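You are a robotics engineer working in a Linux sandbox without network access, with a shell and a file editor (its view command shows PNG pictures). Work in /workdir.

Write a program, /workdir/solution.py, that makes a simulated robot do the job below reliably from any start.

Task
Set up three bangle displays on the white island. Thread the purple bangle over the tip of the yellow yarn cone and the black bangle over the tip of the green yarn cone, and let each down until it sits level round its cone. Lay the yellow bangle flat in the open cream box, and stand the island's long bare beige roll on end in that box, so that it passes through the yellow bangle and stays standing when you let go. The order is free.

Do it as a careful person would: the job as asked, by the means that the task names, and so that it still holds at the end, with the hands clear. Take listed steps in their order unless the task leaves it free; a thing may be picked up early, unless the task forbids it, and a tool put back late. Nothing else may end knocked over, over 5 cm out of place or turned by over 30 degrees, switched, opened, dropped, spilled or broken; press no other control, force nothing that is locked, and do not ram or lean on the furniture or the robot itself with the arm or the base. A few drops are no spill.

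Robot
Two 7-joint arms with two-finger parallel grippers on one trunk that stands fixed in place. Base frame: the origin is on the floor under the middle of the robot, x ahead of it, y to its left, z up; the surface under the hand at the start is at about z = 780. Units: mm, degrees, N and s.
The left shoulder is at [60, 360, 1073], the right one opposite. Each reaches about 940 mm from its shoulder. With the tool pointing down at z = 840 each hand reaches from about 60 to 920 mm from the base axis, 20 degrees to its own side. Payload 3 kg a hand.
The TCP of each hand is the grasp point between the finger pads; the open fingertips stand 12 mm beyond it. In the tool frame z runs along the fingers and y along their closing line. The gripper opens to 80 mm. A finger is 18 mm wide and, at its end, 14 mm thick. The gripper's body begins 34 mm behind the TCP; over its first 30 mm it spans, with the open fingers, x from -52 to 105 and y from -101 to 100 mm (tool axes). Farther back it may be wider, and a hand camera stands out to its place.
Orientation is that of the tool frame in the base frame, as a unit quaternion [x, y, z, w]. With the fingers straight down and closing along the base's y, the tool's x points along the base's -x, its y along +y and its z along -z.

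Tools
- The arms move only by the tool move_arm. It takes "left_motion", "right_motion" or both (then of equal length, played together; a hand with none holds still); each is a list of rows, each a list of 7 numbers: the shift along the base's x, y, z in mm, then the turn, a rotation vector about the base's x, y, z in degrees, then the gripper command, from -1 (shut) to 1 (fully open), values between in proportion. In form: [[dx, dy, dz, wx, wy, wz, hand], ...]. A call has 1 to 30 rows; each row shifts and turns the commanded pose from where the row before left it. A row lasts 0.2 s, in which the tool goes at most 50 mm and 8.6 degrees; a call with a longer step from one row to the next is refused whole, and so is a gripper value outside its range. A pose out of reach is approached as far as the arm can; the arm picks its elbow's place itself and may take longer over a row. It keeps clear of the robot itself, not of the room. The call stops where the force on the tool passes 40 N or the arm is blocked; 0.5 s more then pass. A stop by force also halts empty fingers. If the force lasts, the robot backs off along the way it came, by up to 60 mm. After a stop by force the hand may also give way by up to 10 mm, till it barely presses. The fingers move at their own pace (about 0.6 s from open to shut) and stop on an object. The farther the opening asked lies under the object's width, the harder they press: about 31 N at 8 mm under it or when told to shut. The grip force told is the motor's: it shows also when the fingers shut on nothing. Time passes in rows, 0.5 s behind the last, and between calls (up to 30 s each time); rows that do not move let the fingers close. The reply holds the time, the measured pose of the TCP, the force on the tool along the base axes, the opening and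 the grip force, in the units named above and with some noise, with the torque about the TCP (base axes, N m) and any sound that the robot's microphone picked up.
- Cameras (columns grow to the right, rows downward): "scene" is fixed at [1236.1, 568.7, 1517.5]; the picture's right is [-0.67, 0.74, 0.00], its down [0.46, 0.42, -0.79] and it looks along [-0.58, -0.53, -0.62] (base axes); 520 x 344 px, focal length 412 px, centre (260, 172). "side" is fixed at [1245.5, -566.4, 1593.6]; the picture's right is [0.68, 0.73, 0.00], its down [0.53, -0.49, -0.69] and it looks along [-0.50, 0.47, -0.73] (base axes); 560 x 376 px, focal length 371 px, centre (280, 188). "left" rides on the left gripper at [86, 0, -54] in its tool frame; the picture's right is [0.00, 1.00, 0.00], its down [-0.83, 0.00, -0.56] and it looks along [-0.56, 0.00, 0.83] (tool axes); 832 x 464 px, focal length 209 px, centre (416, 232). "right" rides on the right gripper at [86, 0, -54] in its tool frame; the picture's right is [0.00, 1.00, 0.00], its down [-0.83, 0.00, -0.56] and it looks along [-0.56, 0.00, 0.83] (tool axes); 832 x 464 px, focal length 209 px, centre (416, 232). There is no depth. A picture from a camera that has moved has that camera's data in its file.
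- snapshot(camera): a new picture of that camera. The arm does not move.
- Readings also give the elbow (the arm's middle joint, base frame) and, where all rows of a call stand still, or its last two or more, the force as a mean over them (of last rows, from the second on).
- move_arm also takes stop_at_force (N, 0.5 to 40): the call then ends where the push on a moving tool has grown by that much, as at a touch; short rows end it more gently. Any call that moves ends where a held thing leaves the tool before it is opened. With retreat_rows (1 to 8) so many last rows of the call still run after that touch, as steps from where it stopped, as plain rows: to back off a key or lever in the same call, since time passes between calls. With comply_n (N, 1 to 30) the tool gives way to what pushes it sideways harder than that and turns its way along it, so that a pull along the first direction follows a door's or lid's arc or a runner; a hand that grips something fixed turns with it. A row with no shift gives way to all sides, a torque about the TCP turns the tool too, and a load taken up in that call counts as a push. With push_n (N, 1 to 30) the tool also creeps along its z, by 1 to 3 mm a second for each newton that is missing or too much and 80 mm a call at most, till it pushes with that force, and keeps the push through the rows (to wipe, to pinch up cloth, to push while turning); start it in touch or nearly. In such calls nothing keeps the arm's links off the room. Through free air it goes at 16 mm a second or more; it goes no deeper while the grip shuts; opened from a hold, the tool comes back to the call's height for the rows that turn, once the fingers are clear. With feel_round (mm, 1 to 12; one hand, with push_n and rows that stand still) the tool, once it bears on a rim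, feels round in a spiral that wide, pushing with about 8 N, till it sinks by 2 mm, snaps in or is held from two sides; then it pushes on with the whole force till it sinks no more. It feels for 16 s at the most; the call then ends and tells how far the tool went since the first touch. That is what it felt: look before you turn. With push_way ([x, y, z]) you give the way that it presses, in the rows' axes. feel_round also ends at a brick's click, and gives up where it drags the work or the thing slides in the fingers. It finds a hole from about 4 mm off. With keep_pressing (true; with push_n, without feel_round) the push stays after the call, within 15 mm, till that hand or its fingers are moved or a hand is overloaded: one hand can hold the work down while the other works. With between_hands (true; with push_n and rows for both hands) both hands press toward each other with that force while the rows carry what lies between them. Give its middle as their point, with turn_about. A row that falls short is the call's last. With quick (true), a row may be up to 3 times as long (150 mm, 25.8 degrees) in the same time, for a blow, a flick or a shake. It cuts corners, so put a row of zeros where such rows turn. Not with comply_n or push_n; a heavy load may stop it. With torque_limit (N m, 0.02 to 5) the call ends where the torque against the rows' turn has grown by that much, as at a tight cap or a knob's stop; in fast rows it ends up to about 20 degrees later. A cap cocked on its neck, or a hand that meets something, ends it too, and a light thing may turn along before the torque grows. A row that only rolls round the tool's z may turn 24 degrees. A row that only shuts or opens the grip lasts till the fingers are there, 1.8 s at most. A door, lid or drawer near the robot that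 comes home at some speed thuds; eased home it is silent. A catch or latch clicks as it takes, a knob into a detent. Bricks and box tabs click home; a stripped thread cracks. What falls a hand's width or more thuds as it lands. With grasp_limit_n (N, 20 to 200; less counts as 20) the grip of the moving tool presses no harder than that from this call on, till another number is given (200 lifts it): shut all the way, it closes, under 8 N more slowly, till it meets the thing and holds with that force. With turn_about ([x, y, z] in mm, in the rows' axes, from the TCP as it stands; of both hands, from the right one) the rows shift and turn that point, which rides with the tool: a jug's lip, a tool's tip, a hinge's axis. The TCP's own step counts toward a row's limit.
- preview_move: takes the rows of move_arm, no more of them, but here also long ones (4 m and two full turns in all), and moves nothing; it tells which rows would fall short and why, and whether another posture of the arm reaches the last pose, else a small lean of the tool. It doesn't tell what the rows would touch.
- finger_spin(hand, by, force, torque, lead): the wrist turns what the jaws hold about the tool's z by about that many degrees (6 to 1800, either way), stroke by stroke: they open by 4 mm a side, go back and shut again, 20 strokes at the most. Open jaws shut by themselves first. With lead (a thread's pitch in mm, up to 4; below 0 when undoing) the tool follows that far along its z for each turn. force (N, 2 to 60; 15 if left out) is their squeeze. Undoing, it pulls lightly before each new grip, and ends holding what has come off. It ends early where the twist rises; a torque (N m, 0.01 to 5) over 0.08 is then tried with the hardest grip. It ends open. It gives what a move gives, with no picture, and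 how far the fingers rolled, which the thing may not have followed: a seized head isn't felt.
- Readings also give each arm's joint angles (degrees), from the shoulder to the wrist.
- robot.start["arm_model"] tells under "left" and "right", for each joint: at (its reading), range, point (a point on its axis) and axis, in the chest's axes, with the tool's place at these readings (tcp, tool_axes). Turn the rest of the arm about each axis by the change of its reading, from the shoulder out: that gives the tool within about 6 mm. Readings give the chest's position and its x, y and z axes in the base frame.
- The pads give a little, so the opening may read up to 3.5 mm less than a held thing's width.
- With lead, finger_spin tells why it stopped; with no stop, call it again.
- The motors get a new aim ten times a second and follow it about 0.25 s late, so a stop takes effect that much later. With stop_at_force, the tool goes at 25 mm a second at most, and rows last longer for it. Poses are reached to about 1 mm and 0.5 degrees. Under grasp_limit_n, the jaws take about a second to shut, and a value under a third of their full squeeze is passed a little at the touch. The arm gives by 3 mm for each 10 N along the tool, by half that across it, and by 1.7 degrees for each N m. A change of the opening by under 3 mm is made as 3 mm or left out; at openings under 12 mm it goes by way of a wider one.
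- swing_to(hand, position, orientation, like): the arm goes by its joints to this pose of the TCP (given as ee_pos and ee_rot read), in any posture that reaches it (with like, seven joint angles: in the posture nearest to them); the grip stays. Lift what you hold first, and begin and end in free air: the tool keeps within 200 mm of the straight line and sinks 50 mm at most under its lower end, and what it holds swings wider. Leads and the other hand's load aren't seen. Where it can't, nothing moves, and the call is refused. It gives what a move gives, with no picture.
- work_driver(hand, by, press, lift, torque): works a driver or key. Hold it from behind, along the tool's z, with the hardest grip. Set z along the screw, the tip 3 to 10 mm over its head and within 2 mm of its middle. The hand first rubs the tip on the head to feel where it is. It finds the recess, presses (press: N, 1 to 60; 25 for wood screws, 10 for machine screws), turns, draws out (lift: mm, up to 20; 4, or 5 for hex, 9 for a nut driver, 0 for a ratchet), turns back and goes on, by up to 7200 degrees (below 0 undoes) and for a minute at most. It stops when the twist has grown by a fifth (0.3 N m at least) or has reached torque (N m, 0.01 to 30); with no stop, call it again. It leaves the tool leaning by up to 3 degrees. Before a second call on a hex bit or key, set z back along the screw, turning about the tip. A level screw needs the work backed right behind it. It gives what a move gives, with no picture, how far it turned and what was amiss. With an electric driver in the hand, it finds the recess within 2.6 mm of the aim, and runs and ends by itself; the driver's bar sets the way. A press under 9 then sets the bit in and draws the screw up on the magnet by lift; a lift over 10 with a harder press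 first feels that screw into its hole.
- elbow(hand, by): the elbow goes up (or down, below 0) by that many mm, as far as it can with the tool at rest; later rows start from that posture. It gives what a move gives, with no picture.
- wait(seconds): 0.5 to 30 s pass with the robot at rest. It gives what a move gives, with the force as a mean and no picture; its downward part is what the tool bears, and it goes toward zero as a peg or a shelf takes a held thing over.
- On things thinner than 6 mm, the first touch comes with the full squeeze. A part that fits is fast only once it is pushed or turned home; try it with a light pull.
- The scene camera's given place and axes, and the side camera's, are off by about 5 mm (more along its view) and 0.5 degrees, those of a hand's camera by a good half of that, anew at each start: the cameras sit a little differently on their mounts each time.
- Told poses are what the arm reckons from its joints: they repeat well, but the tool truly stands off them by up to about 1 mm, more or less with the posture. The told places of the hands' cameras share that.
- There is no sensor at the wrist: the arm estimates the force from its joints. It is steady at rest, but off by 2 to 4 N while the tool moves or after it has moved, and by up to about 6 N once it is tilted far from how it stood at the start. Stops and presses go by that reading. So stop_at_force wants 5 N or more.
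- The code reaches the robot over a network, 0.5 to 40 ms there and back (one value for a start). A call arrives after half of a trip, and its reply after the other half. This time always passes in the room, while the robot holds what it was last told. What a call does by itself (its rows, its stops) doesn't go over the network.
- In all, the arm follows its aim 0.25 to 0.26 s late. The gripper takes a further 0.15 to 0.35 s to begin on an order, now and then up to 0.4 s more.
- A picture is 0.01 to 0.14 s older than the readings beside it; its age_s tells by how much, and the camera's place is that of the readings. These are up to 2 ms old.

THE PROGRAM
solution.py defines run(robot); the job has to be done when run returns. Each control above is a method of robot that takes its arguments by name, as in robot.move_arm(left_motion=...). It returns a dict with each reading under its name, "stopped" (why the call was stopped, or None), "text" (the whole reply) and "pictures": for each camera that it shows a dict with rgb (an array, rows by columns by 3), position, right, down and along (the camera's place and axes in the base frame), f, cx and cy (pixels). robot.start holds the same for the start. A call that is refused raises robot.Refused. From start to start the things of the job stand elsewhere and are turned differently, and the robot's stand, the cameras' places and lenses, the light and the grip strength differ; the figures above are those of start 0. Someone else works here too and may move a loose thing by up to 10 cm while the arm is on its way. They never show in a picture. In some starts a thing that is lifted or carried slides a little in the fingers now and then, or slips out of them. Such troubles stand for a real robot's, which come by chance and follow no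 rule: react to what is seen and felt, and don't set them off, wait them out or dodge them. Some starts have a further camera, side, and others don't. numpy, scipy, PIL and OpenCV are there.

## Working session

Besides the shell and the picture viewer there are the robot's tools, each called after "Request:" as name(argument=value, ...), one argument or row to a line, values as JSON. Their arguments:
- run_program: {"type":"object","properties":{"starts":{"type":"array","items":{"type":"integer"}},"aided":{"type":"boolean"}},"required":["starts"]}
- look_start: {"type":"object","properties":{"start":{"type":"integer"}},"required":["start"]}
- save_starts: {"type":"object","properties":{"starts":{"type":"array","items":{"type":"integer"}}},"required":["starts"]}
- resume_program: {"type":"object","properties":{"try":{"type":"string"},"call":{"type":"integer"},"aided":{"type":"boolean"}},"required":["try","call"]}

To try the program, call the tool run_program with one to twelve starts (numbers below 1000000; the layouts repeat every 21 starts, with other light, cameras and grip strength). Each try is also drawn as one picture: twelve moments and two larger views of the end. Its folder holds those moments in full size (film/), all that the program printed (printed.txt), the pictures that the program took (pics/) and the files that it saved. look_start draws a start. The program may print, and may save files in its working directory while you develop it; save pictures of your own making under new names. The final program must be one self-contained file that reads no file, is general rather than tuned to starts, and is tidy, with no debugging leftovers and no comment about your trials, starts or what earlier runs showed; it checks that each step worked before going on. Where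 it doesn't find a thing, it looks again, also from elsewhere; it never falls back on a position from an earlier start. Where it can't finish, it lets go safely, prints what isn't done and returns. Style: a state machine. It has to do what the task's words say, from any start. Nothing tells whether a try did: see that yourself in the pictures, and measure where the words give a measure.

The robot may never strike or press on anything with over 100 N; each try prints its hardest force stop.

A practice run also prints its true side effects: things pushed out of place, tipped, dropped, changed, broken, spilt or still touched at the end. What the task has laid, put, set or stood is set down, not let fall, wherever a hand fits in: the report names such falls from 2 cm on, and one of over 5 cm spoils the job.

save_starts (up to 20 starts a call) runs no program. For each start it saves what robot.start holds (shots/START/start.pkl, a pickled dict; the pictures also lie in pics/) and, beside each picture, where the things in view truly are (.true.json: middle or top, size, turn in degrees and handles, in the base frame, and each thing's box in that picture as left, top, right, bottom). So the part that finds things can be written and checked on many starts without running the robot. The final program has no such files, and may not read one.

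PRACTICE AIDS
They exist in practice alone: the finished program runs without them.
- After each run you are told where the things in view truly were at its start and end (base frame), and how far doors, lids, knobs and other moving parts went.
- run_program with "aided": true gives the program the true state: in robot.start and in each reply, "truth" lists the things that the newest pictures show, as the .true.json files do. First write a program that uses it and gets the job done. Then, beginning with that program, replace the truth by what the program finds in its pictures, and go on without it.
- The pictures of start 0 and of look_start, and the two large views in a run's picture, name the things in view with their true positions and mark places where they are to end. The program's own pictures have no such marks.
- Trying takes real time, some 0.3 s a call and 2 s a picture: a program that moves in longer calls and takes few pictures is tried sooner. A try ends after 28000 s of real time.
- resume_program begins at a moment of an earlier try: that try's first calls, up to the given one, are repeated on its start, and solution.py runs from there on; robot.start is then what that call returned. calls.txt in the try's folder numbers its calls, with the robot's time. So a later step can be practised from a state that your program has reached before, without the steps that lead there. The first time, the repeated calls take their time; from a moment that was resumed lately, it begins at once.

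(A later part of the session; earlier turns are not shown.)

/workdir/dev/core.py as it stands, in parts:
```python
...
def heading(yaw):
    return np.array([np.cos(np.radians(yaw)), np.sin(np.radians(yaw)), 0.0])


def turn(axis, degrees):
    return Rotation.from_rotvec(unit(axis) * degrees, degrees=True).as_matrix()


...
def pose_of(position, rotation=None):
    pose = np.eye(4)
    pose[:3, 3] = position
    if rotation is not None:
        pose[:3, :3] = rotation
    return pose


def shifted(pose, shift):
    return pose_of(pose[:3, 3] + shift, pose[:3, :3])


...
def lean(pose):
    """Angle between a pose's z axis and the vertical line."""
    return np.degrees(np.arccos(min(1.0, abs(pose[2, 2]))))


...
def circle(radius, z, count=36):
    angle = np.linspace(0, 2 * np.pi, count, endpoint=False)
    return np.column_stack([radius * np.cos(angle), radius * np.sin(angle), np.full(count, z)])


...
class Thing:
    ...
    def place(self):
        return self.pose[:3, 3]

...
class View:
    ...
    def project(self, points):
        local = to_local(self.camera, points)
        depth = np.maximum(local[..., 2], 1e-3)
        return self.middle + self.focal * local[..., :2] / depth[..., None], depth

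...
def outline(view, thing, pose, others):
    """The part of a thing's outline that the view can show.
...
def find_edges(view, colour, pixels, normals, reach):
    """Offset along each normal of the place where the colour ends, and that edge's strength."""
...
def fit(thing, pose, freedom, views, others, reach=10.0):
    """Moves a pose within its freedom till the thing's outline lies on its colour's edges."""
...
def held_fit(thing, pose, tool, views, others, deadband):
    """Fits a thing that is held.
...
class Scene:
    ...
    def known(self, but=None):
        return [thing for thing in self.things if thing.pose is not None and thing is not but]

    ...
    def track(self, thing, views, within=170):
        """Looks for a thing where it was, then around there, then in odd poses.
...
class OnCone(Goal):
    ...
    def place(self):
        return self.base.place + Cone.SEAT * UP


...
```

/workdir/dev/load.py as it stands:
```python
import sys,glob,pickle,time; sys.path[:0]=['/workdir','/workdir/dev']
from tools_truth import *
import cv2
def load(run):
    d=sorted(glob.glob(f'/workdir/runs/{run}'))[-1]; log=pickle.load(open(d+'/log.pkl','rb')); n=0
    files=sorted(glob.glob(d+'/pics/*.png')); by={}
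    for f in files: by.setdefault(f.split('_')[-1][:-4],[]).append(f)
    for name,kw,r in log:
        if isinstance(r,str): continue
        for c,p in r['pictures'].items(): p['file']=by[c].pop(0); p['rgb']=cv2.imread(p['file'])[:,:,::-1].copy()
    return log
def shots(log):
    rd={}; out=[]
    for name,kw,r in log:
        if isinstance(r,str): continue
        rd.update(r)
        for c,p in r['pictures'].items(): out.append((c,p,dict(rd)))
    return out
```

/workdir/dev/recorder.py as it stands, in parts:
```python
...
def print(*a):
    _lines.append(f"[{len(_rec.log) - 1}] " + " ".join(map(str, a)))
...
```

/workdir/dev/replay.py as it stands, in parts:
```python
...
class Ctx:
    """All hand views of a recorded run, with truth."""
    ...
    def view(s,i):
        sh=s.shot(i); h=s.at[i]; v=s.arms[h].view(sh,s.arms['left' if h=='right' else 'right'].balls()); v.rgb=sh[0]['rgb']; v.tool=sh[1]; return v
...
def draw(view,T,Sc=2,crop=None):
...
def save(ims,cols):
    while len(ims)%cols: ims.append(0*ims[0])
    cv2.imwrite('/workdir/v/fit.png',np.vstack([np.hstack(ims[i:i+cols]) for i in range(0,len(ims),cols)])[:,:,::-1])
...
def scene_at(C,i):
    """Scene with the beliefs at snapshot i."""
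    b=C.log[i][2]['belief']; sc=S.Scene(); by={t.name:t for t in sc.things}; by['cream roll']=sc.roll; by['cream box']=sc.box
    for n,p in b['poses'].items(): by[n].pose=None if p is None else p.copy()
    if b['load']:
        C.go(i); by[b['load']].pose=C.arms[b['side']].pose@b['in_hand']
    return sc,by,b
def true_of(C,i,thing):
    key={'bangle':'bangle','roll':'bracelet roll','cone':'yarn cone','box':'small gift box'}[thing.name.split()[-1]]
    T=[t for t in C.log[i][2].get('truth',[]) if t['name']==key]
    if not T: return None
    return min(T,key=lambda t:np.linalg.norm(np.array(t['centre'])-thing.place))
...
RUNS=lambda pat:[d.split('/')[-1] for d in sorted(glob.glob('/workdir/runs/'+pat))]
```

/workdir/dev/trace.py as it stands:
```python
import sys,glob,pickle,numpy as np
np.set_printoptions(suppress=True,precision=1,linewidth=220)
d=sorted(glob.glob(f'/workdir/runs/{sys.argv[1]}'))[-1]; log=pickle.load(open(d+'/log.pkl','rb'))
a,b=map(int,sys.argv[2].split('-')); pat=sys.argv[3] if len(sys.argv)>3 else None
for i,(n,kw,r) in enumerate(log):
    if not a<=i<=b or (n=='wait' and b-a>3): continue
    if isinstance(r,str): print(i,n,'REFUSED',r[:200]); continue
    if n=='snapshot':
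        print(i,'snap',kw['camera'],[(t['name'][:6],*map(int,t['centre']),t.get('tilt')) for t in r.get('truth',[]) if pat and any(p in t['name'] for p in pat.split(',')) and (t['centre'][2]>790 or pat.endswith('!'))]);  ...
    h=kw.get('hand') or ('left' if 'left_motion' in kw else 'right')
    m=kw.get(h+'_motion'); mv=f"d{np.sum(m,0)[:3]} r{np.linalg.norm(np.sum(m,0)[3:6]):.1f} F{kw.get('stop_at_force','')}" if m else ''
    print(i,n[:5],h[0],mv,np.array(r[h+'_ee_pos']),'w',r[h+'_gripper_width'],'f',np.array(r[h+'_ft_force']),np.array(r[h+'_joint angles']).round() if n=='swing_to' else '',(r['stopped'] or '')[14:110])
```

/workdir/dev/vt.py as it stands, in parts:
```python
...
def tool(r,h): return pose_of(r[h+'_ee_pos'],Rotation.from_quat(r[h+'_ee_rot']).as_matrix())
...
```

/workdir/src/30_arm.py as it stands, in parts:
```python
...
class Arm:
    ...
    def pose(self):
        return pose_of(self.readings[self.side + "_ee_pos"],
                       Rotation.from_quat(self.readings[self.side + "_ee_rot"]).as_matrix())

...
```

View /workdir/v/fit.png

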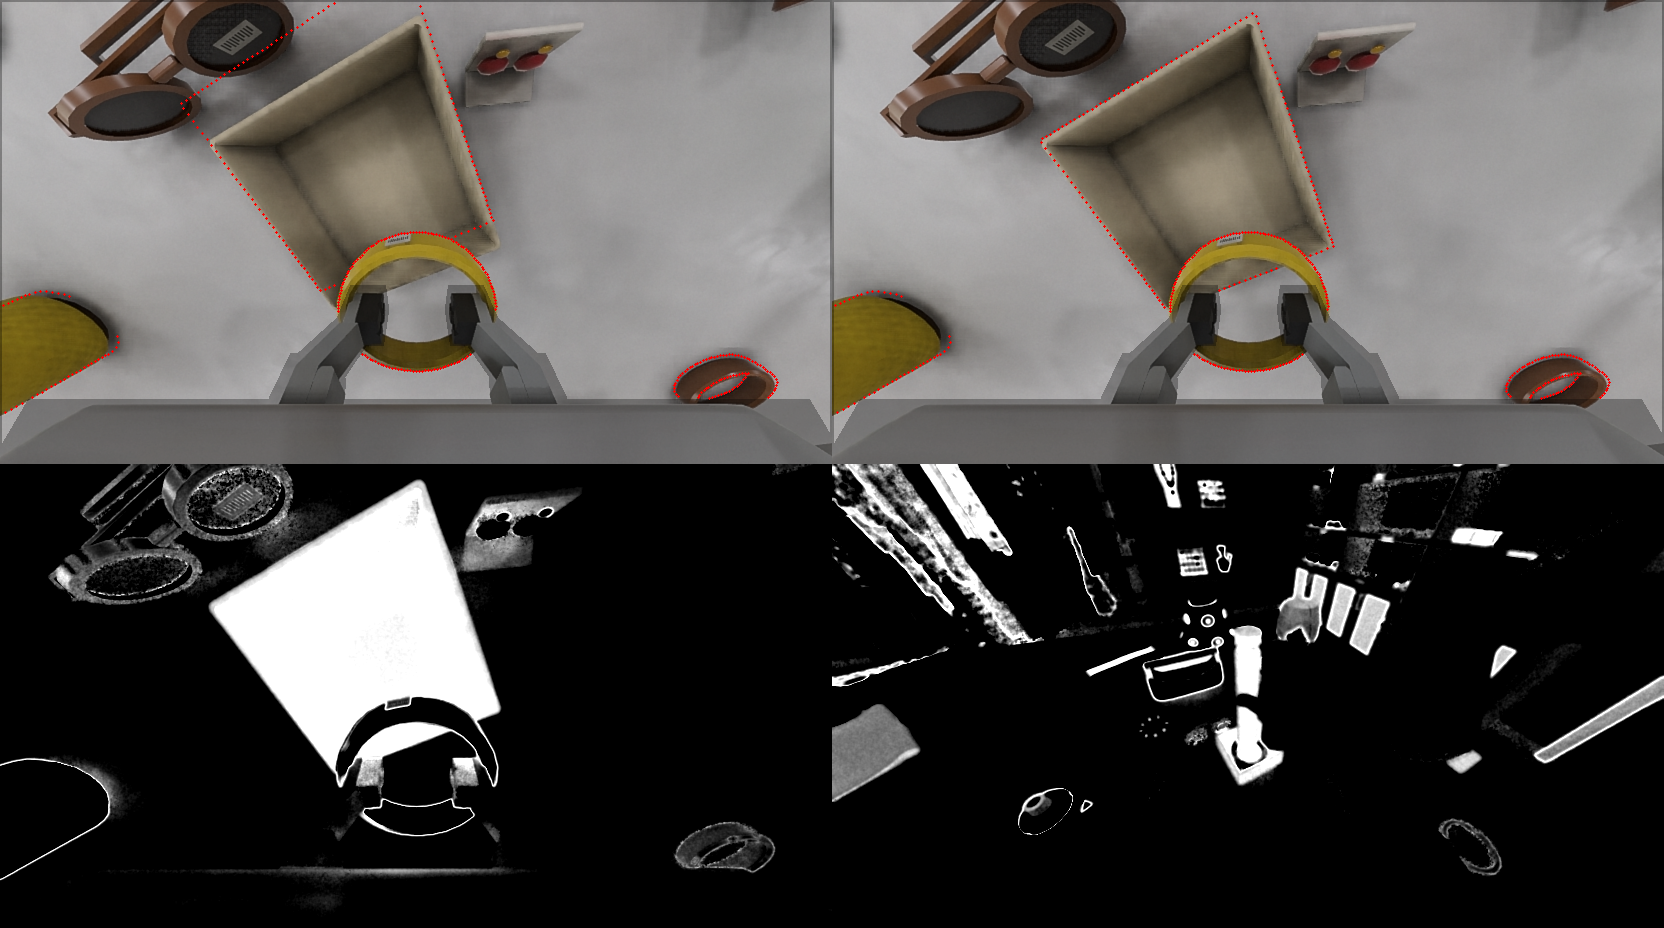

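```bash
cd /workdir; cat > dev/t96.py <<'E'
from replay import *
C=Ctx('015_start96')
ims=[]
for i in (318,322):
    sc,by,b=scene_at(C,i); v=C.view(i)
    a=C.arms[b['side']]
    f=S.held_fit(sc.roll,sc.roll.pose,a.pose,[v],sc.known(but=sc.roll),0); print(f.pose[:3,3],f.support,f.seen)
    sc.roll.pose=f.pose
    im=draw(v,[],4)
    P,N=S.outline(v,sc.roll,f.pose,sc.known(but=sc.roll)); px,d=v.project(P)
    per=v.focal/np.median(d); miss,st=S.find_edges(v,'cream',px,N,1.5+1.5*per)
    hit=(st>.16)&(np.abs(miss)<1+np.sum((px-v.middle)**2,1)/v.focal**2+1.2*per)
    print(miss.round(1)); print(st.round(1))
    for u,h in zip(px,hit): cv2.circle(im,tuple(((u+.5)*4).astype(int).tolist()),2,(0,255,0) if h else (255,0,0),-1)
    ims.append(im[4*110:4*330,4*340:4*500])
save(ims,2)
E
dev/py dev/t96.py
```

```text
[ 914.1 -167.8  993.7] 0.6417910447761194 67
[-3.5 -1.5 -1.  -1.  -1.4 -1.  -3.5 -3.5 -2.2 -1.2 -1.9 -2.  -2.3 -2.2 -2.2 -2.   1.   0.   0.4  0.4  0.3  0.1  0.1  0.   0.  -0.1 -0.2 -0.1  0.  -0.2 -0.2 -0.1 -0.1 -0.2 -0.3  1.2 -0.7 -0.8 -0.5 -0.1 -0.3  0.1 -0.4
 -1.  -0.7  2.9  2.  -0.8 -0.5 -2.  -2.  -0.5 -0.3 -0.3 -1.1 -3.5 -3.5 -3.  -3.  -3.  -3.  -3.  -3.  -3.  -3.5 -3.5 -3.5]
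[0.1 0.4 0.7 0.7 0.5 0.4 0.  0.3 0.9 0.9 0.9 0.8 0.9 1.  0.9 0.8 0.  0.2 0.6 0.7 0.7 0.7 0.7 0.7 0.6 0.6 0.7 0.7 0.7 0.7 0.7 0.7 0.7 0.6 0.6 0.5 0.6 0.6 0.6 0.7 0.6 0.6 0.7 0.8 0.8 0.9 0.6 0.7 0.7 0.5 0.4 0.6 0.6 0.6
 0.3 0.3 0.3 0.3 0.3 0.3 0.3 0.3 0.3 0.3 0.4 0.4 0.3]
[ 913.2 -168.4  948.1] 0.5510204081632653 49
[-3.5 -2.1 -1.5 -2.  -1.7 -1.9 -3.5 -2.9 -1.6 -0.6 -0.6 -0.6 -2.3  0.   0.4  0.2  0.   0.  -0.1  1.1 -0.5 -0.4 -0.2 -0.4 -0.6 -0.5 -0.8 -0.6 -0.5 -0.6 -0.7 -0.9 -2.  -1.9 -1.5 -1.2  3.   2.4 -3.5 -3.  -3.5 -3.5 -3.5
 -3.5 -3.5 -3.5 -3.5 -3.5 -3.5]
[0.1 0.8 0.8 0.8 0.9 0.7 0.6 0.8 0.8 0.8 0.9 0.9 0.8 0.1 0.7 0.6 0.7 0.6 0.7 0.5 0.5 0.6 0.7 0.7 0.6 0.6 0.6 0.7 0.7 0.6 0.7 0.6 0.7 0.6 0.8 0.8 0.9 0.4 0.5 0.5 0.6 0.7 0.6 0.6 0.5 0.7 0.5 0.5 0.6]
```

View /workdir/v/fit.png

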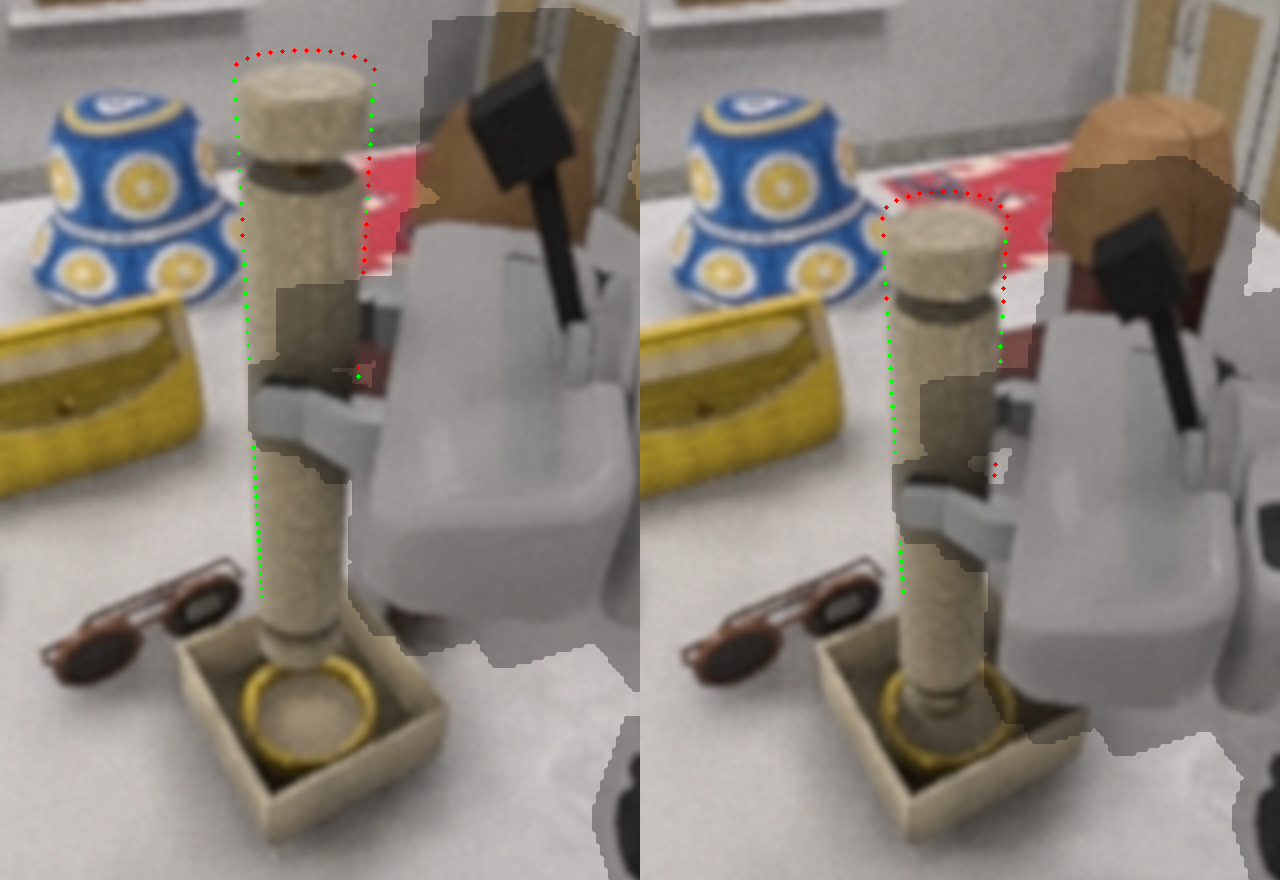

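```bash
cd /workdir; cat > dev/t97.py <<'E'
from replay import *
from multiprocessing import Pool
def one(run):
    try: C=Ctx(run)
    except Exception as e: return []
    out=[]
    for i,c in C.at.items():
        b=C.log[i][2].get('belief')
        if not b or b['load']!='roll' or b['state'] not in('line_up','lower') or c==b['side']: continue
        sc,by,b=scene_at(C,i); v=C.view(i); a=C.arms[b['side']]; tool=a.pose; others=sc.known(but=sc.roll)
        t=true_of(C,i,sc.roll)
        if t is None: continue
        slides=np.hstack([tool[:3,:3].T,np.zeros((3,3))])
        fr=np.vstack([slides[2],np.r_[0,0,0,tool[:3,1]],np.r_[sc.roll.pose[:3,2],0,0,0]])
        f=S.fit(sc.roll,sc.roll.pose,fr[:2],[v],others,18)
        g=S.fit(sc.roll,f.pose,fr,[v],others,8)
        out.append((run,i,f.support,g.support,f.seen,*(f.pose[:3,3]-t['centre']),*(g.pose[:3,3]-t['centre']),S.lean(f.pose),S.lean(g.pose),90-abs(t.get('tilt') or 90)))
    return out
if __name__=='__main__':
    R=[r for o in Pool(8).map(one,RUNS('01[3-5]_*')) for r in o]
    A=np.array([r[2:] for r in R],float)
    np.set_printoptions(precision=2)
    print(len(R)); print('support',np.percentile(A[:,0],[0,5,25,50]),np.percentile(A[:,1],[0,5,25,50]),'seen',np.percentile(A[:,2],[0,5,25,50]))
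    print('err f',np.percentile(np.abs(A[:,3:6]),[50,95,100],axis=0)); print('err g',np.percentile(np.abs(A[:,6:9]),[50,95,100],axis=0))
    print('lean',np.percentile(A[:,9:12],[50,95,100],axis=0))
    for r in sorted(R,key=lambda r:r[2])[:8]: print(r[:2],np.array(r[2:]))
E
nproc; time dev/py dev/t97.py
```

```text
2
59
support [0.55 0.64 0.71 0.82] [0.64 0.69 0.79 0.85] seen [47.  51.7 58.  76. ]
err f [[0.57 0.72 1.09]
 [1.63 2.07 7.09]
 [2.62 2.46 8.79]]
err g [[0.59 0.65 1.46]
 [1.64 2.15 6.61]
 [2.8  2.52 8.63]]
lean [[0.33 0.36 0.  ]
 [1.04 1.07 1.  ]
 [3.45 3.41 1.  ]]
('015_start96', 322) [ 0.55  0.76 49.    0.24  0.65  3.1   0.23  0.63 -2.54  0.3   0.06  0.  ]
('015_start96', 365) [ 0.58  0.85 55.    1.51  0.84  4.05  1.49  0.76 -2.38  0.44  0.47  0.  ]
('014_start74', 176) [ 0.61  0.72 56.   -1.3  -2.39  4.34 -1.26 -2.35 -1.59  0.34  0.3   0.  ]
('015_start96', 369) [ 0.64  0.91 47.    1.28  0.46  4.17  1.17  0.24 -2.21  0.28  0.18  1.  ]
('015_start83', 257) [ 0.64  0.64 64.    0.8   0.38  8.79  0.8   0.39  8.63  0.36  0.4   0.  ]
('015_start96', 318) [ 0.64  0.83 67.    0.14  1.17  3.7   0.14  1.19 -0.57  0.12  0.18  0.  ]
('015_start83', 253) [ 0.66  0.68 76.    0.67 -0.63  8.58  0.66 -0.65  3.96  0.37  0.36  0.  ]
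('014_start82', 170) [ 0.66  0.69 59.    0.57 -0.02  7.08  0.61 -0.17  6.27  0.7   0.83  0.  ]
real	0m15.575s
user	0m27.982s
sys	0m1.919s
```

```bash
cd /workdir; cat > dev/t98.py <<'E'
from replay import *
for run in ('015_start83','014_start82'):
    C=Ctx(run); ims=[]
    for i,c in C.at.items():
        b=C.log[i][2].get('belief')
        if not b or not b['goal'] or b['goal'][1]!='roll' or c not in ('left','right') or b['state']=='survey': continue
        sc,by,b=scene_at(C,i); t=true_of(C,i,sc.roll)
        if t: print(run,i,b['state'],c,sc.roll.place.round(1),t['centre'],t.get('size'),t.get('tilt'),C.arms[b['side']].opening)
E
dev/py dev/t98.py; python3 dev/trace.py 015_start83 236-270 'bracelet roll' | cut -c1-200
```

```text
015_start83 186 reach right [521.6  46.9 801. ] [521.0, 46.0, 801.0] [270.0, 42.0, 42.0] 0 80.0
015_start83 189 reach right [520.7  45.5 801. ] [591.0, 71.0, 801.0] [270.0, 42.0, 42.0] 33 80.0
015_start83 194 reach right [590.9  70.1 801. ] [591.0, 71.0, 801.0] [270.0, 42.0, 42.0] 33 80.0
015_start83 197 reach right [590.5  69.8 801. ] [591.0, 71.0, 801.0] [270.0, 42.0, 42.0] 33 80.0
015_start83 234 reach left [588.1  70.  801. ] [588.0, 68.0, 801.0] [270.0, 42.0, 42.0] 34 80.0
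015_start83 237 reach left [588.7  68.3 801. ] [588.0, 68.0, 801.0] [270.0, 42.0, 42.0] 34 80.0
015_start83 249 line_up right [ 663.2 -140.4  993.8] [663.0, -143.0, 989.0] [270.0, 42.0, 42.0] 93 40.6
015_start83 253 line_up right [ 662.8 -141.2  948.5] [662.0, -140.0, 940.0] [270.0, 42.0, 42.0] 90 40.6
015_start83 257 lower right [ 662.8 -140.8  927.8] [662.0, -141.0, 919.0] [270.0, 42.0, 42.0] 90 40.6
015_start83 262 release right [ 662.8 -140.6  927.8] [662.0, -141.0, 919.0] [270.0, 42.0, 42.0] 90 40.6
014_start82 144 reach right [ 560.2 -230.4  801. ] [561.0, -230.0, 801.0] [270.0, 42.0, 42.0] 0 79.9
014_start82 147 reach right [ 561. -230.  801.] [561.0, -230.0, 801.0] [270.0, 42.0, 42.0] 0 79.9
014_start82 162 line_up left [701.1 -29.9 993.8] [701.0, -30.0, 987.0] [270.0, 42.0, 42.0] 90 41.0
014_start82 166 line_up left [701.2 -30.  949.2] [701.0, -31.0, 942.0] [270.0, 42.0, 42.0] 90 41.0
014_start82 170 lower left [701.3 -30.  926.1] [701.0, -31.0, 919.0] [270.0, 42.0, 42.0] 90 41.0
014_start82 175 release left [701.6 -31.  926.1] [701.0, -32.0, 919.0] [270.0, 42.0, 42.0] 90 41.0
237 snap left [('bracel', 588, 68, 801, 34)]
238 move_ l d[ -0.5  -1.1 -40.2] r0.1 F6 [611.1  86.7 801.9] w 74.0 f [-1.9  0.2  0.2]  
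239 move_ l d[0. 0. 0.] r0.0 F [611.   86.9 802. ] w 40.6 f [-1.9 -0.2  0.8]  
240 move_ l d[  0.   0. 110.] r0.0 F [611.8  86.2 913.3] w 40.6 f [ 0.4 -0.4 -2.4]  
241 swing l  [596.4  -7.6 941.4] w 40.6 f [-1.6 -1.7 -3.3] [ 24.  24.   5. 108.  40.  48. -64.] 
242 swing l  [ 610.3  -91.8 1006.4] w 40.6 f [-1.8  0.1 -3.6] [ 21.  26.  11. 104.  80.  50. -14.] 
243 swing l  [ 652.8 -136.6 1088.6] w 40.6 f [-2.1 -1.  -3. ] [ 22.  28.  13.  99. 122.  53.  35.] 
244 swing l  [ 662.4 -139.6 1024.2] w 40.6 f [-2.7 -1.5 -3.1] [ 24.  35.  10.  97. 122.  53.  35.] 
245 swing r  [ 544.6 -336.1 1229.5] w 80.0 f [ 0.2 -0.7  0. ] [  18.  -30.  -13.  134.   -8.   48. -119.] 
246 swing r  [ 531.8 -261.1 1164.5] w 80.0 f [-1.4  0.8  2.1] [ 18. -26.  -6. 137.  -3.  47. -60.] 
247 swing r  [ 501.6 -197.4 1098. ] w 80.0 f [-0.2  0.7  0.2] [ 19. -21.   1. 141.   1.  46.  -0.] 
249 snap right [('bracel', 663, -143, 989, 93)]
250 move_ l d[-0.3  0.7  0.3] r3.5 F [ 662.5 -139.3 1024.7] w 40.6 f [-1.8 -1.2 -3.6]  
251 move_ l d[ -0.1   0.5 -45.5] r0.4 F6 [ 662.2 -139.1  979.2] w 40.6 f [-2.1 -1.6 -3.8]  
253 snap right [('bracel', 662, -140, 940, 90)]
254 move_ l d[  0.3  -0.1 -53.6] r0.4 F5 [ 662.1 -139.5  958. ] w 40.6 f [-3.8 -1.6 -2.2]   13 (left hand): the force on the tool changed by as much as was asked; the commanded pose now l
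255 move_ l d[  0.4   0.2 -32.8] r0.4 F5 [ 662.4 -139.4  958. ] w 40.6 f [-3.7 -1.1 -1.4]   3 (left hand): the force on the tool changed by as much as was asked; the commanded pose now li
257 snap right [('bracel', 662, -141, 919, 90)]
258 move_ l d[0. 0. 0.] r0.0 F [ 661.7 -139.   957.9] w 79.6 f [-3.5 -1.4 -2.2]  
259 move_ l d[-20.5  77.2   4.6] r0.0 F [641.6 -60.7 962.4] w 79.6 f [-3.4 -0.8 -2.7]  
260 move_ l d[  0.   0. 100.] r0.0 F [ 641.5  -61.4 1063.2] w 79.6 f [-2.2 -0.6 -2.9]  
262 snap right [('bracel', 662, -141, 919, 90)]
263 swing r  [ 532.  -261.7 1163.8] w 80.0 f [ 0.2 -1.3 -0.5] [ 18. -25.  -6. 137.  -2.  47. -60.] 
264 swing r  [ 546.3 -337.6 1228.7] w 80.0 f [-0.1 -0.8 -0.2] [  15.  -29.  -11.  133.   -6.   48. -120.] 
265 swing r  [ 540.2 -420.3 1289.9] w 80.0 f [-1.3 -1.  -0.2] [  13.  -33.  -17.  130.   -9.   49. -180.] 
266 swing l  [ 627.6  -55.9 1118.9] w 79.6 f [-2.7 -1.3 -2.3] [ 17.  15.  11. 114. 117.  55.  40.] 
267 swing l  [ 612.1   32.6 1160.5] w 79.6 f [-2.4 -3.2 -3.1] [ 15.   2.   6. 117.  84.  54. -15.] 
268 swing l  [ 598.7  150.2 1200.6] w 79.6 f [-1.8 -1.5 -2.6] [ 18. -10.  -5. 121.  52.  53. -69.] 
269 swing l  [ 576.7  284.8 1244.7] w 79.6 f [-0.7 -1.6  0.7] [  18.  -22.  -12.  126.   19.   51. -123.] 
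270 swing l  [ 540.   420.7 1289.6] w 79.6 f [-1.6 -0.4  0.4] [  19.  -35.  -22.  130.  -14.   49. -177.] 
```

```bash
cd /workdir; cat > dev/t96.py <<'E'
from replay import *
ims=[]
for run,i in (('015_start83',253),('015_start83',257),('014_start82',166),('014_start82',170)):
    C=Ctx(run)
    sc,by,b=scene_at(C,i); v=C.view(i)
    a=C.arms[b['side']]; tool=a.pose; others=sc.known(but=sc.roll)
    slides=np.hstack([tool[:3,:3].T,np.zeros((3,3))])
    fr=np.vstack([slides[2],np.r_[0,0,0,tool[:3,1]],np.r_[sc.roll.pose[:3,2],0,0,0]])
    f=S.fit(sc.roll,sc.roll.pose,fr,[v],others,18); print(f.pose[:3,3]-true_of(C,i,sc.roll)['centre'],f.support,f.seen)
    sc.roll.pose=f.pose
    im=draw(v,[],3)
    P,N=S.outline(v,sc.roll,f.pose,sc.known(but=sc.roll)); px,d=v.project(P)
    per=v.focal/np.median(d); miss,st=S.find_edges(v,'cream',px,N,1.5+1.5*per)
    hit=(st>.16)&(np.abs(miss)<1+np.sum((px-v.middle)**2,1)/v.focal**2+1.2*per)
    for u,h in zip(px,hit): cv2.circle(im,tuple(((u+.5)*3).astype(int).tolist()),2,(0,255,0) if h else (255,0,0),-1)
    ims.append(im[3*40:3*330,3*350:3*490])
save(ims,4)
E
dev/py dev/t96.py
```

```text
[ 0.7 -0.7 -1.7] 0.8428571428571429 70
[ 0.7  0.4 -1.9] 0.8305084745762712 59
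[ 0.3  0.7 -0.9] 0.8767123287671232 73
[ 0.6 -0.1 -2.7] 0.9615384615384616 52
```

View /workdir/v/fit.png

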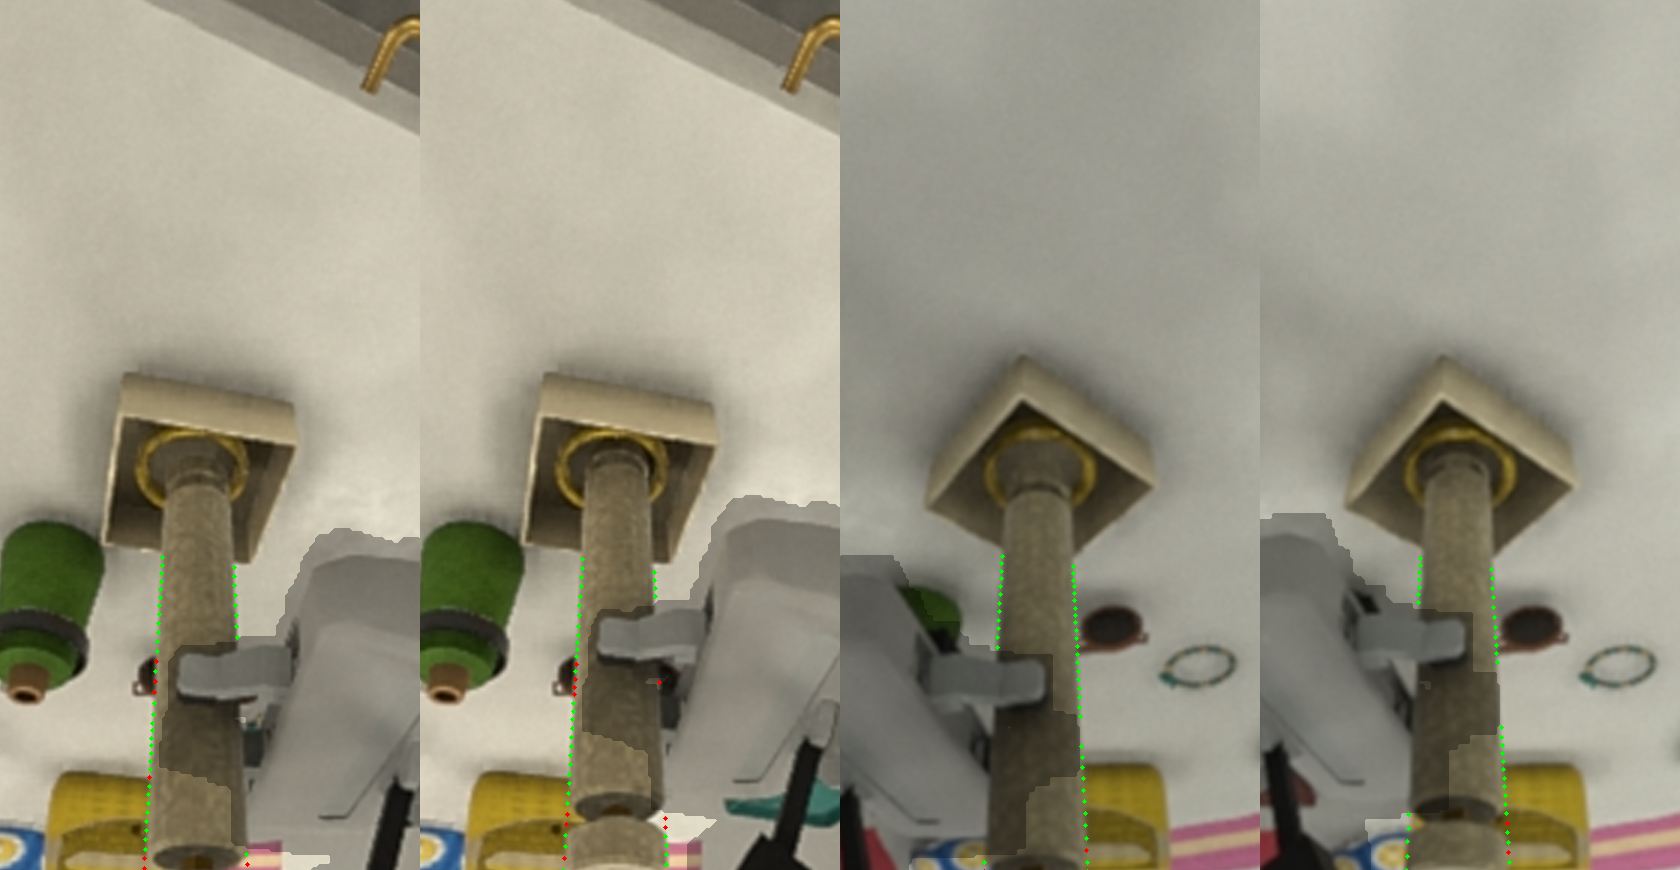

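```bash
cd /workdir; cat > dev/t97.py <<'E'
from replay import *
from multiprocessing import Pool
def one(run):
    try: C=Ctx(run)
    except Exception as e: return []
    out=[]
    for i,c in C.at.items():
        b=C.log[i][2].get('belief')
        if not b or b['load']!='roll' or b['state'] not in('line_up','lower') or c==b['side']: continue
        sc,by,b=scene_at(C,i); v=C.view(i); a=C.arms[b['side']]; tool=a.pose; others=sc.known(but=sc.roll)
        t=true_of(C,i,sc.roll)
        if t is None: continue
        slides=np.hstack([tool[:3,:3].T,np.zeros((3,3))])
        fr=np.vstack([slides[2],np.r_[0,0,0,tool[:3,1]],slides[0]])
        row=[]
        for dz in (0,-20,-10,10,20):
            p=sc.roll.pose if dz==0 else S.shifted(sc.roll.pose,(t['centre'][2]-sc.roll.place[2]+dz)*S.UP)
            g=S.fit(sc.roll,p,fr,[v],others,18)
            row.append([g.support,*(g.pose[:3,3]-t['centre']),S.lean(g.pose)])
        out.append((run,i,row))
    return out
if __name__=='__main__':
    R=[r for o in Pool(2).map(one,RUNS('01[3-5]_*')) for r in o]
    A=np.array([r[2] for r in R],float)
    np.set_printoptions(precision=2)
    for k in range(5):
        print(k,'support',np.percentile(A[:,k,0],[0,5,25,50]),'err',np.percentile(np.abs(A[:,k,1:3]).max(1),[50,95,100]),'z',np.percentile(A[:,k,3],[0,5,50,95,100]),'lean',np.percentile(A[:,k,4],[50,95,100]))
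    for r in sorted(R,key=lambda r:-abs(r[2][0][3]))[:5]: print(r[:2],np.array(r[2][0]))
E
time dev/py dev/t97.py
```

```text
0 support [0.66 0.74 0.81 0.87] err [1.1  2.26 2.7 ] z [-7.64 -6.26 -0.57  6.72 11.22] lean [0.38 1.   3.43]
1 support [0.58 0.63 0.77 0.86] err [1.2  2.36 2.87] z [-31.8  -31.5  -28.84  -9.55  -2.68] lean [0.35 1.11 3.36]
2 support [0.69 0.73 0.81 0.85] err [1.08 2.3  2.71] z [-15.7  -10.68  -2.37   1.16   1.73] lean [0.39 0.99 3.36]
3 support [0.67 0.71 0.78 0.85] err [1.09 2.3  2.68] z [-6.17 -2.42  0.96 11.3  13.9 ] lean [0.37 1.07 3.41]
4 support [0.47 0.56 0.63 0.68] err [1.09 2.25 2.67] z [ 1.88  6.18 20.01 27.31 31.04] lean [0.37 1.02 3.4 ]
('015_start97', 165) [ 0.8   1.14 -0.12 11.22  0.36]
('014_start70', 203) [ 0.72  0.25 -2.47  9.23  0.16]
('015_start85', 154) [ 0.86  1.59 -0.36 -7.64  0.24]
('015_start90', 157) [ 0.86 -0.44 -1.57  6.94  0.49]
('015_start94', 175) [ 0.89 -0.19 -0.39 -6.93  0.5 ]
real	0m20.043s
user	0m32.184s
sys	0m0.757s
```

```bash
cd /workdir; cat > dev/t97.py <<'E'
from replay import *
from multiprocessing import Pool
def one(run):
    try: C=Ctx(run)
    except Exception as e: return []
    out=[]
    for i,c in C.at.items():
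        b=C.log[i][2].get('belief')
        if not b or b['load']!='roll' or b['state'] not in('line_up','lower') or c==b['side']: continue
        sc,by,b=scene_at(C,i); v=C.view(i); a=C.arms[b['side']]; tool=a.pose; others=sc.known(but=sc.roll)
        t=true_of(C,i,sc.roll)
        if t is None: continue
        slides=np.hstack([tool[:3,:3].T,np.zeros((3,3))])
        fr=np.vstack([slides[2],np.r_[0,0,0,tool[:3,1]],slides[0]])
        row=[]
        for dz in (0,-8,8,14):
            p=sc.roll.pose if dz==0 else S.shifted(sc.roll.pose,(t['centre'][2]-sc.roll.place[2]+dz)*S.UP)
            f=S.fit(sc.roll,p,fr[:2],[v],others,18)
            g=S.fit(sc.roll,f.pose,fr,[v],others,18)
            row.append([f.support,g.support,f.pose[2,3]-t['centre'][2],g.pose[2,3]-t['centre'][2]])
        out.append((run,i,row))
    return out
if __name__=='__main__':
    R=[r for o in Pool(2).map(one,RUNS('01[3-5]_*')) for r in o]
    A=np.array([r[2] for r in R],float)
    np.set_printoptions(precision=2)
    for gain in (9,0.05,0.08,0.12):
      for k in range(4):
        use=A[:,k,1]>A[:,k,0]+gain
        z=np.where(use,A[:,k,3],A[:,k,2]); s=np.where(use,A[:,k,1],A[:,k,0])
        print(gain,k,use.sum(),'support',np.percentile(s,[0,5,25,50]),'z',np.percentile(z,[0,5,25,50,75,95,100]))
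E
time dev/py dev/t97.py
```

```text
9 0 0 support [0.55 0.64 0.71 0.82] z [-3.18 -2.09  0.06  0.81  3.13  7.09  8.79]
9 1 0 support [0.61 0.63 0.72 0.78] z [-8.01 -8.01 -8.   -8.   -8.   -7.99 -7.96]
9 2 0 support [0.53 0.57 0.64 0.69] z [7.99 7.99 8.   8.   8.   8.01 8.03]
9 3 0 support [0.5  0.55 0.62 0.68] z [13.99 13.99 14.   14.   14.   14.01 14.03]
0.05 0 24 support [0.71 0.75 0.81 0.86] z [-7.62 -2.71 -1.45  0.13  0.92  4.21 11.22]
0.05 1 39 support [0.71 0.75 0.8  0.85] z [-8.01 -8.   -8.   -2.38 -1.12  1.48  1.73]
0.05 2 44 support [0.66 0.73 0.8  0.86] z [-7.33 -2.85 -1.61  0.52  8.    8.56 12.07]
0.05 3 36 support [0.64 0.66 0.75 0.84] z [-2.63 -2.32 -0.61  4.25 14.   14.   17.57]
0.08 0 19 support [0.68 0.71 0.81 0.85] z [-7.62 -2.67 -0.88  0.19  0.86  3.26  6.79]
0.08 1 22 support [0.66 0.71 0.79 0.83] z [-8.01 -8.01 -8.   -7.99 -2.11  0.62  1.21]
0.08 2 40 support [0.63 0.7  0.8  0.86] z [-7.33 -2.85 -1.61  0.52  8.    8.3  12.07]
0.08 3 33 support [0.58 0.65 0.74 0.84] z [-2.63 -2.32 -0.61  5.51 14.   14.   14.01]
0.12 0 14 support [0.68 0.71 0.8  0.84] z [-2.96 -2.64 -0.81  0.2   0.97  3.36  6.79]
0.12 1 15 support [0.66 0.69 0.77 0.81] z [-8.01 -8.01 -8.   -8.   -5.34  0.13  1.21]
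0.12 2 34 support [0.59 0.64 0.79 0.86] z [-7.33 -2.85 -1.61  0.95  8.    8.01 11.23]
0.12 3 29 support [0.58 0.63 0.73 0.83] z [-2.63 -2.32 -0.61 13.99 14.   14.01 14.01]
real	0m20.775s
user	0m34.446s
sys	0m0.737s
```

```bash
cd /workdir; cat dev/moves.py; echo ------; cat dev/evalt.py
```

```text
from replay import *
import re
for run in RUNS(sys.argv[1]):
    log=pickle.load(open(f'/workdir/runs/{run}/log.pkl','rb')); st=open(f'/workdir/runs/{run}/states.txt').read()
    seq=re.findall(r'<(\w+) (\d+)-(\d+)',st); out=[]
    for a,b in zip(seq,seq[1:]):
        if (a[0],b[0]) in(('reach','choose'),('line_up','carry'),('lower','carry'),('lower','line_up'),('release','survey')): out.append(f'{a[0]}>{b[0]}@{a[2]}')
    last={}
    for i,(n,k,r) in enumerate(log):
        if n=='snapshot':
            for name,p in r['belief']['poses'].items():
                if p is not None:
                    if name in last and name!=r['belief']['load'] and np.linalg.norm(last[name][:2]-p[:2,3])>15 and last[name][2]<805 and p[2,3]<805: out.append(f"{name} {(p[:2,3]-last[name][:2]).round()}@{i}")
                    last[name]=p[:3,3]
    if out: print(run[1:3],run.split('start')[1],'; '.join(out))
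------
from replay import *
from collections import defaultdict
res=defaultdict(list); bad=[]
def rec(kind,t,pose,tr,tag,f=None):
    if tr is None or 'brown' in t.name: return
    if pose is None: bad.append(f'{tag} {kind} {t.name} LOST'); return
    e=pose[:3,3]-np.array(tr['centre'],float)
    if not t.shape.portable: e[2]=0
    tilt=abs(90-tr['tilt'] if 'roll' in t.name else tr['tilt']); d=abs(S.lean(pose)-tilt)*(not('roll' in t.name and tilt>60))
    if np.linalg.norm(e)>6 or d>6 or (f and f.support<.68): bad.append(f'{tag} {kind} {t.name} e{e} tilt {S.lean(pose):.0f}/{tilt}'+(f' s{f.support:.2f} n{f.seen}' if f else ''))
    res[kind,t.name].append((np.hypot(*e[:2]),abs(e[2]),d,f.support if f else 1))
def nearest(C,idx,t,pose):
    u=S.Thing(t.name,t.colour,t.shape); u.pose=pose if pose is not None else t.pose
    if u.pose is None: return {}
    return min(filter(None,(true_of(C,k,u) for k in idx)),key=lambda x:np.linalg.norm(np.array(x['centre'])-u.place),default=None)
for run in RUNS(sys.argv[1]):
    C=Ctx(run); sur=[k for k,c in C.at.items() if c in('left','right') and C.log[k][2]['belief']['state']=='survey']
    for n in range(0,min(len(sur)-5,18),6):
        idx=sur[n:n+6]; sc,by,b=scene_at(C,idx[0]); V=[C.view(k) for k in idx]; S.Clutter=lambda *a:None
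        sc.survey(V,[])
        for t in sc.things: rec('survey' if n==0 else 'again',t,t.pose,nearest(C,idx,t,t.pose),f'{run[-2:]}:{idx[0]}',t.pose is not None and S.fit(t,t.pose,S.SLIDE,V,sc.known(but=t),2))
    for i,c in C.at.items():
        b=C.log[i][2]['belief']
        if b['state']=='survey': continue
        sc,by,b=scene_at(C,i); t=by[b['goal'][1]]; v=C.view(i); tag=f'{run[-2:]}:{i}'
        base=by[{'purple bangle':'yellow cone','black bangle':'green cone','yellow bangle':'cream box','roll':'yellow bangle'}[t.name]]
        if b['load'] and b['goal'][0]!='OnIsland':
            f=S.held_fit(t,t.pose,C.arms[b['side']].pose,[v],sc.known(but=t),10 if t.colour=='gold' else 4); rec('held',t,f.pose,true_of(C,i,t),tag,f)
            if b['state'] in('lower','line_up'): p=sc.track(base,[v]); rec('base',base,p,nearest(C,[i],base,p),tag,p is not None and S.fit(base,p,S.SLIDE,[v],sc.known(but=base),2))
        elif not b['load']:
            p=sc.track(t,[v]); rec(b['state'],t,p,nearest(C,[i],t,p),tag,p is not None and S.fit(t,p,S.SLIDE,[v],sc.known(but=t),2))
for key in sorted(res):
    a=np.array(res[key],float)
    if 'q' not in sys.argv[2:]: print(f"{key[0]:7s} {key[1]:13s} n{len(a):3d} xy {a[:,0].mean():.1f}/{a[:,0].max():.1f} z {a[:,1].max():.1f} tilt {a[:,2].max():.1f} sup {a[:,3].mean():.2f}/{a[:,3].min():.2f}")
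print('\n'.join(bad))
```

```bash
cd /workdir; cat > dev/shake.py <<'E'
from replay import *
from multiprocessing import Pool
from collections import defaultdict
def one(run):
    C=Ctx(run); out=[]; rng=np.random.default_rng(1)
    for i,c in C.at.items():
        b=C.log[i][2].get('belief')
        if not b or b['state'] not in('line_up','reach') or b['goal'][0]=='OnIsland': continue
        sc,by,b=scene_at(C,i); t=by[b['goal'][1]]; v=C.view(i)
        if b['state']=='line_up':
            if t.name=='roll': continue
            t=by[{'purple bangle':'yellow cone','black bangle':'green cone','yellow bangle':'cream box'}[t.name]]
        tr=true_of(C,i,t)
        if tr is None: continue
        home=t.pose.copy()
        for d in (rng.uniform(15,40),rng.uniform(40,100)):
            t.pose=S.shifted(home,d*S.heading(rng.uniform(0,360)))
            if t.name=='box': t.pose=t.pose@S.pose_of(0,S.turn(S.UP,rng.uniform(-25,25)))
            p=sc.track(t,[v])
            out.append((run[-2:],i,t.name,d,np.inf if p is None else np.linalg.norm(p[:2,3]-tr['centre'][:2])))
    return out
if __name__=='__main__':
    R=[r for o in Pool(2).map(one,RUNS(sys.argv[1])) for r in o]
    by=defaultdict(list)
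    for r in R: by[r[2]].append(r[4])
    for k,e in by.items():
        e=np.array(e); print(k,len(e),'lost',np.isinf(e).sum(),'wrong',(np.isfinite(e)&(e>6)).sum())
    print([(r[0],r[1],r[2],round(r[3]),round(r[4],0)) for r in R if r[4]>6])
E
time dev/py dev/shake.py '01[45]_*'
```

```text
purple bangle 132 lost 0 wrong 0
yellow cone 82 lost 0 wrong 0
black bangle 150 lost 0 wrong 0
green cone 78 lost 2 wrong 0
yellow bangle 96 lost 0 wrong 0
box 94 lost 6 wrong 5
roll 98 lost 0 wrong 61
[('70', 187, 'roll', 32, np.float64(17.0)), ('74', 153, 'roll', 78, np.float64(36.0)), ('74', 156, 'roll', 69, np.float64(68.0)), ('79', 143, 'roll', 20, np.float64(28.0)), ('79', 143, 'roll', 78, np.float64(28.0)), ('79', 146, 'roll', 69, np.float64(28.0)), ('80', 85, 'green cone', 31, inf), ('80', 85, 'green cone', 87, inf), ('80', 118, 'box', 19, np.float64(7.0)), ('80', 125, 'box', 22, np.float64(7.0)), ('80', 142, 'roll', 78, np.float64(52.0)), ('80', 145, 'roll', 69, np.float64(81.0)), ('81', 146, 'roll', 37, np.float64(38.0)), ('81', 146, 'roll', 65, np.float64(38.0)), ('81', 149, 'roll', 32, np.float64(15.0)), ('81', 149, 'roll', 95, np.float64(42.0)), ('82', 144, 'roll', 98, np.float64(91.0)), ('82', 147, 'roll', 37, np.float64(28.0)), ('82', 147, 'roll', 65, np.float64(58.0)), ('84', 102, 'roll', 28, np.float64(27.0)), ('84', 102, 'roll', 85, np.float64(78.0)), ('84', 105, 'roll', 32, np.float64(27.0)), ('84', 105, 'roll', 87, np.float64(73.0)), ('83', 168, 'box', 78, inf), ('83', 186, 'roll', 37, np.float64(28.0)), ('83', 186, 'roll', 65, np.float64(28.0)), ('83', 197, 'roll', 44, np.float64(37.0)), ('83', 234, 'roll', 24, np.float64(28.0)), ('83', 234, 'roll', 59, np.float64(28.0)), ('85', 114, 'box', 19, np.float64(10.0)), ('85', 138, 'roll', 36, np.float64(28.0)), ('85',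 138, 'roll', 57, np.float64(54.0)), ('86', 143, 'roll', 40, np.float64(20.0)), ('86', 146, 'roll', 36, np.float64(27.0)), ('86', 146, 'roll', 57, np.float64(27.0)), ('87', 138, 'roll', 40, np.float64(30.0)), ('88', 143, 'roll', 20, np.float64(29.0)), ('88', 143, 'roll', 78, np.float64(29.0)), ('89', 147, 'roll', 20, np.float64(29.0)), ('90', 137, 'roll', 40, np.float64(28.0)), ('90', 140, 'roll', 36, np.float64(29.0)), ('90', 140, 'roll', 57, np.float64(29.0)), ('92', 113, 'box', 89, inf), ('92', 136, 'roll', 36, np.float64(28.0)), ('92', 136, 'roll', 57, np.float64(29.0)), ('93', 116, 'box', 89, inf), ('93', 136, 'roll', 22, np.float64(28.0)), ('93', 136, 'roll', 40, np.float64(28.0)), ('93', 139, 'roll', 57, np.float64(43.0)), ('94', 142, 'roll', 40, np.float64(29.0)), ('94', 145, 'roll', 36, np.float64(52.0)), ('94', 145, 'roll', 57, np.float64(69.0)), ('94', 149, 'roll', 35, np.float64(23.0)), ('94', 149, 'roll', 98, np.float64(23.0)), ('94', 154, 'roll', 37, np.float64(28.0)), ('94', 154, 'roll', 65, np.float64(28.0)), ('94', 157, 'roll', 32, np.float64(14.0)), ('94', 157, 'roll', 95, np.float64(30.0)), ('96', 161, 'box', 40, inf), ('96', 165, 'box', 20, np.float64(18.0)), ('96', 165, 'box', 78, np.float64(18.0)), ('96', 198, 'box', 32, inf), ('96', 198, 'box', 55, inf), ('96', 261, 'roll', 32, np.float64(28.0)), ('96', 261, 'roll', 48, np.float64(28.0)), ('96', 264, 'roll', 32, np.float64(29.0)), ('96', 264, 'roll', 67, np.float64(29.0)), ('96', 304, 'roll', 33, np.float64(28.0)), ('96', 304, 'roll', 62, np.float64(28.0)), ('96', 346, 'roll', 75, np.float64(60.0)), ('96', 349, 'roll', 35, np.float64(28.0)), ('96', 349, 'roll', 86, np.float64(28.0)), ('97', 150, 'roll', 35, np.float64(19.0)), ('97', 150, 'roll', 98, np.float64(28.0))]
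real	0m40.633s
user	1m12.661s
sys	0m0.881s
```

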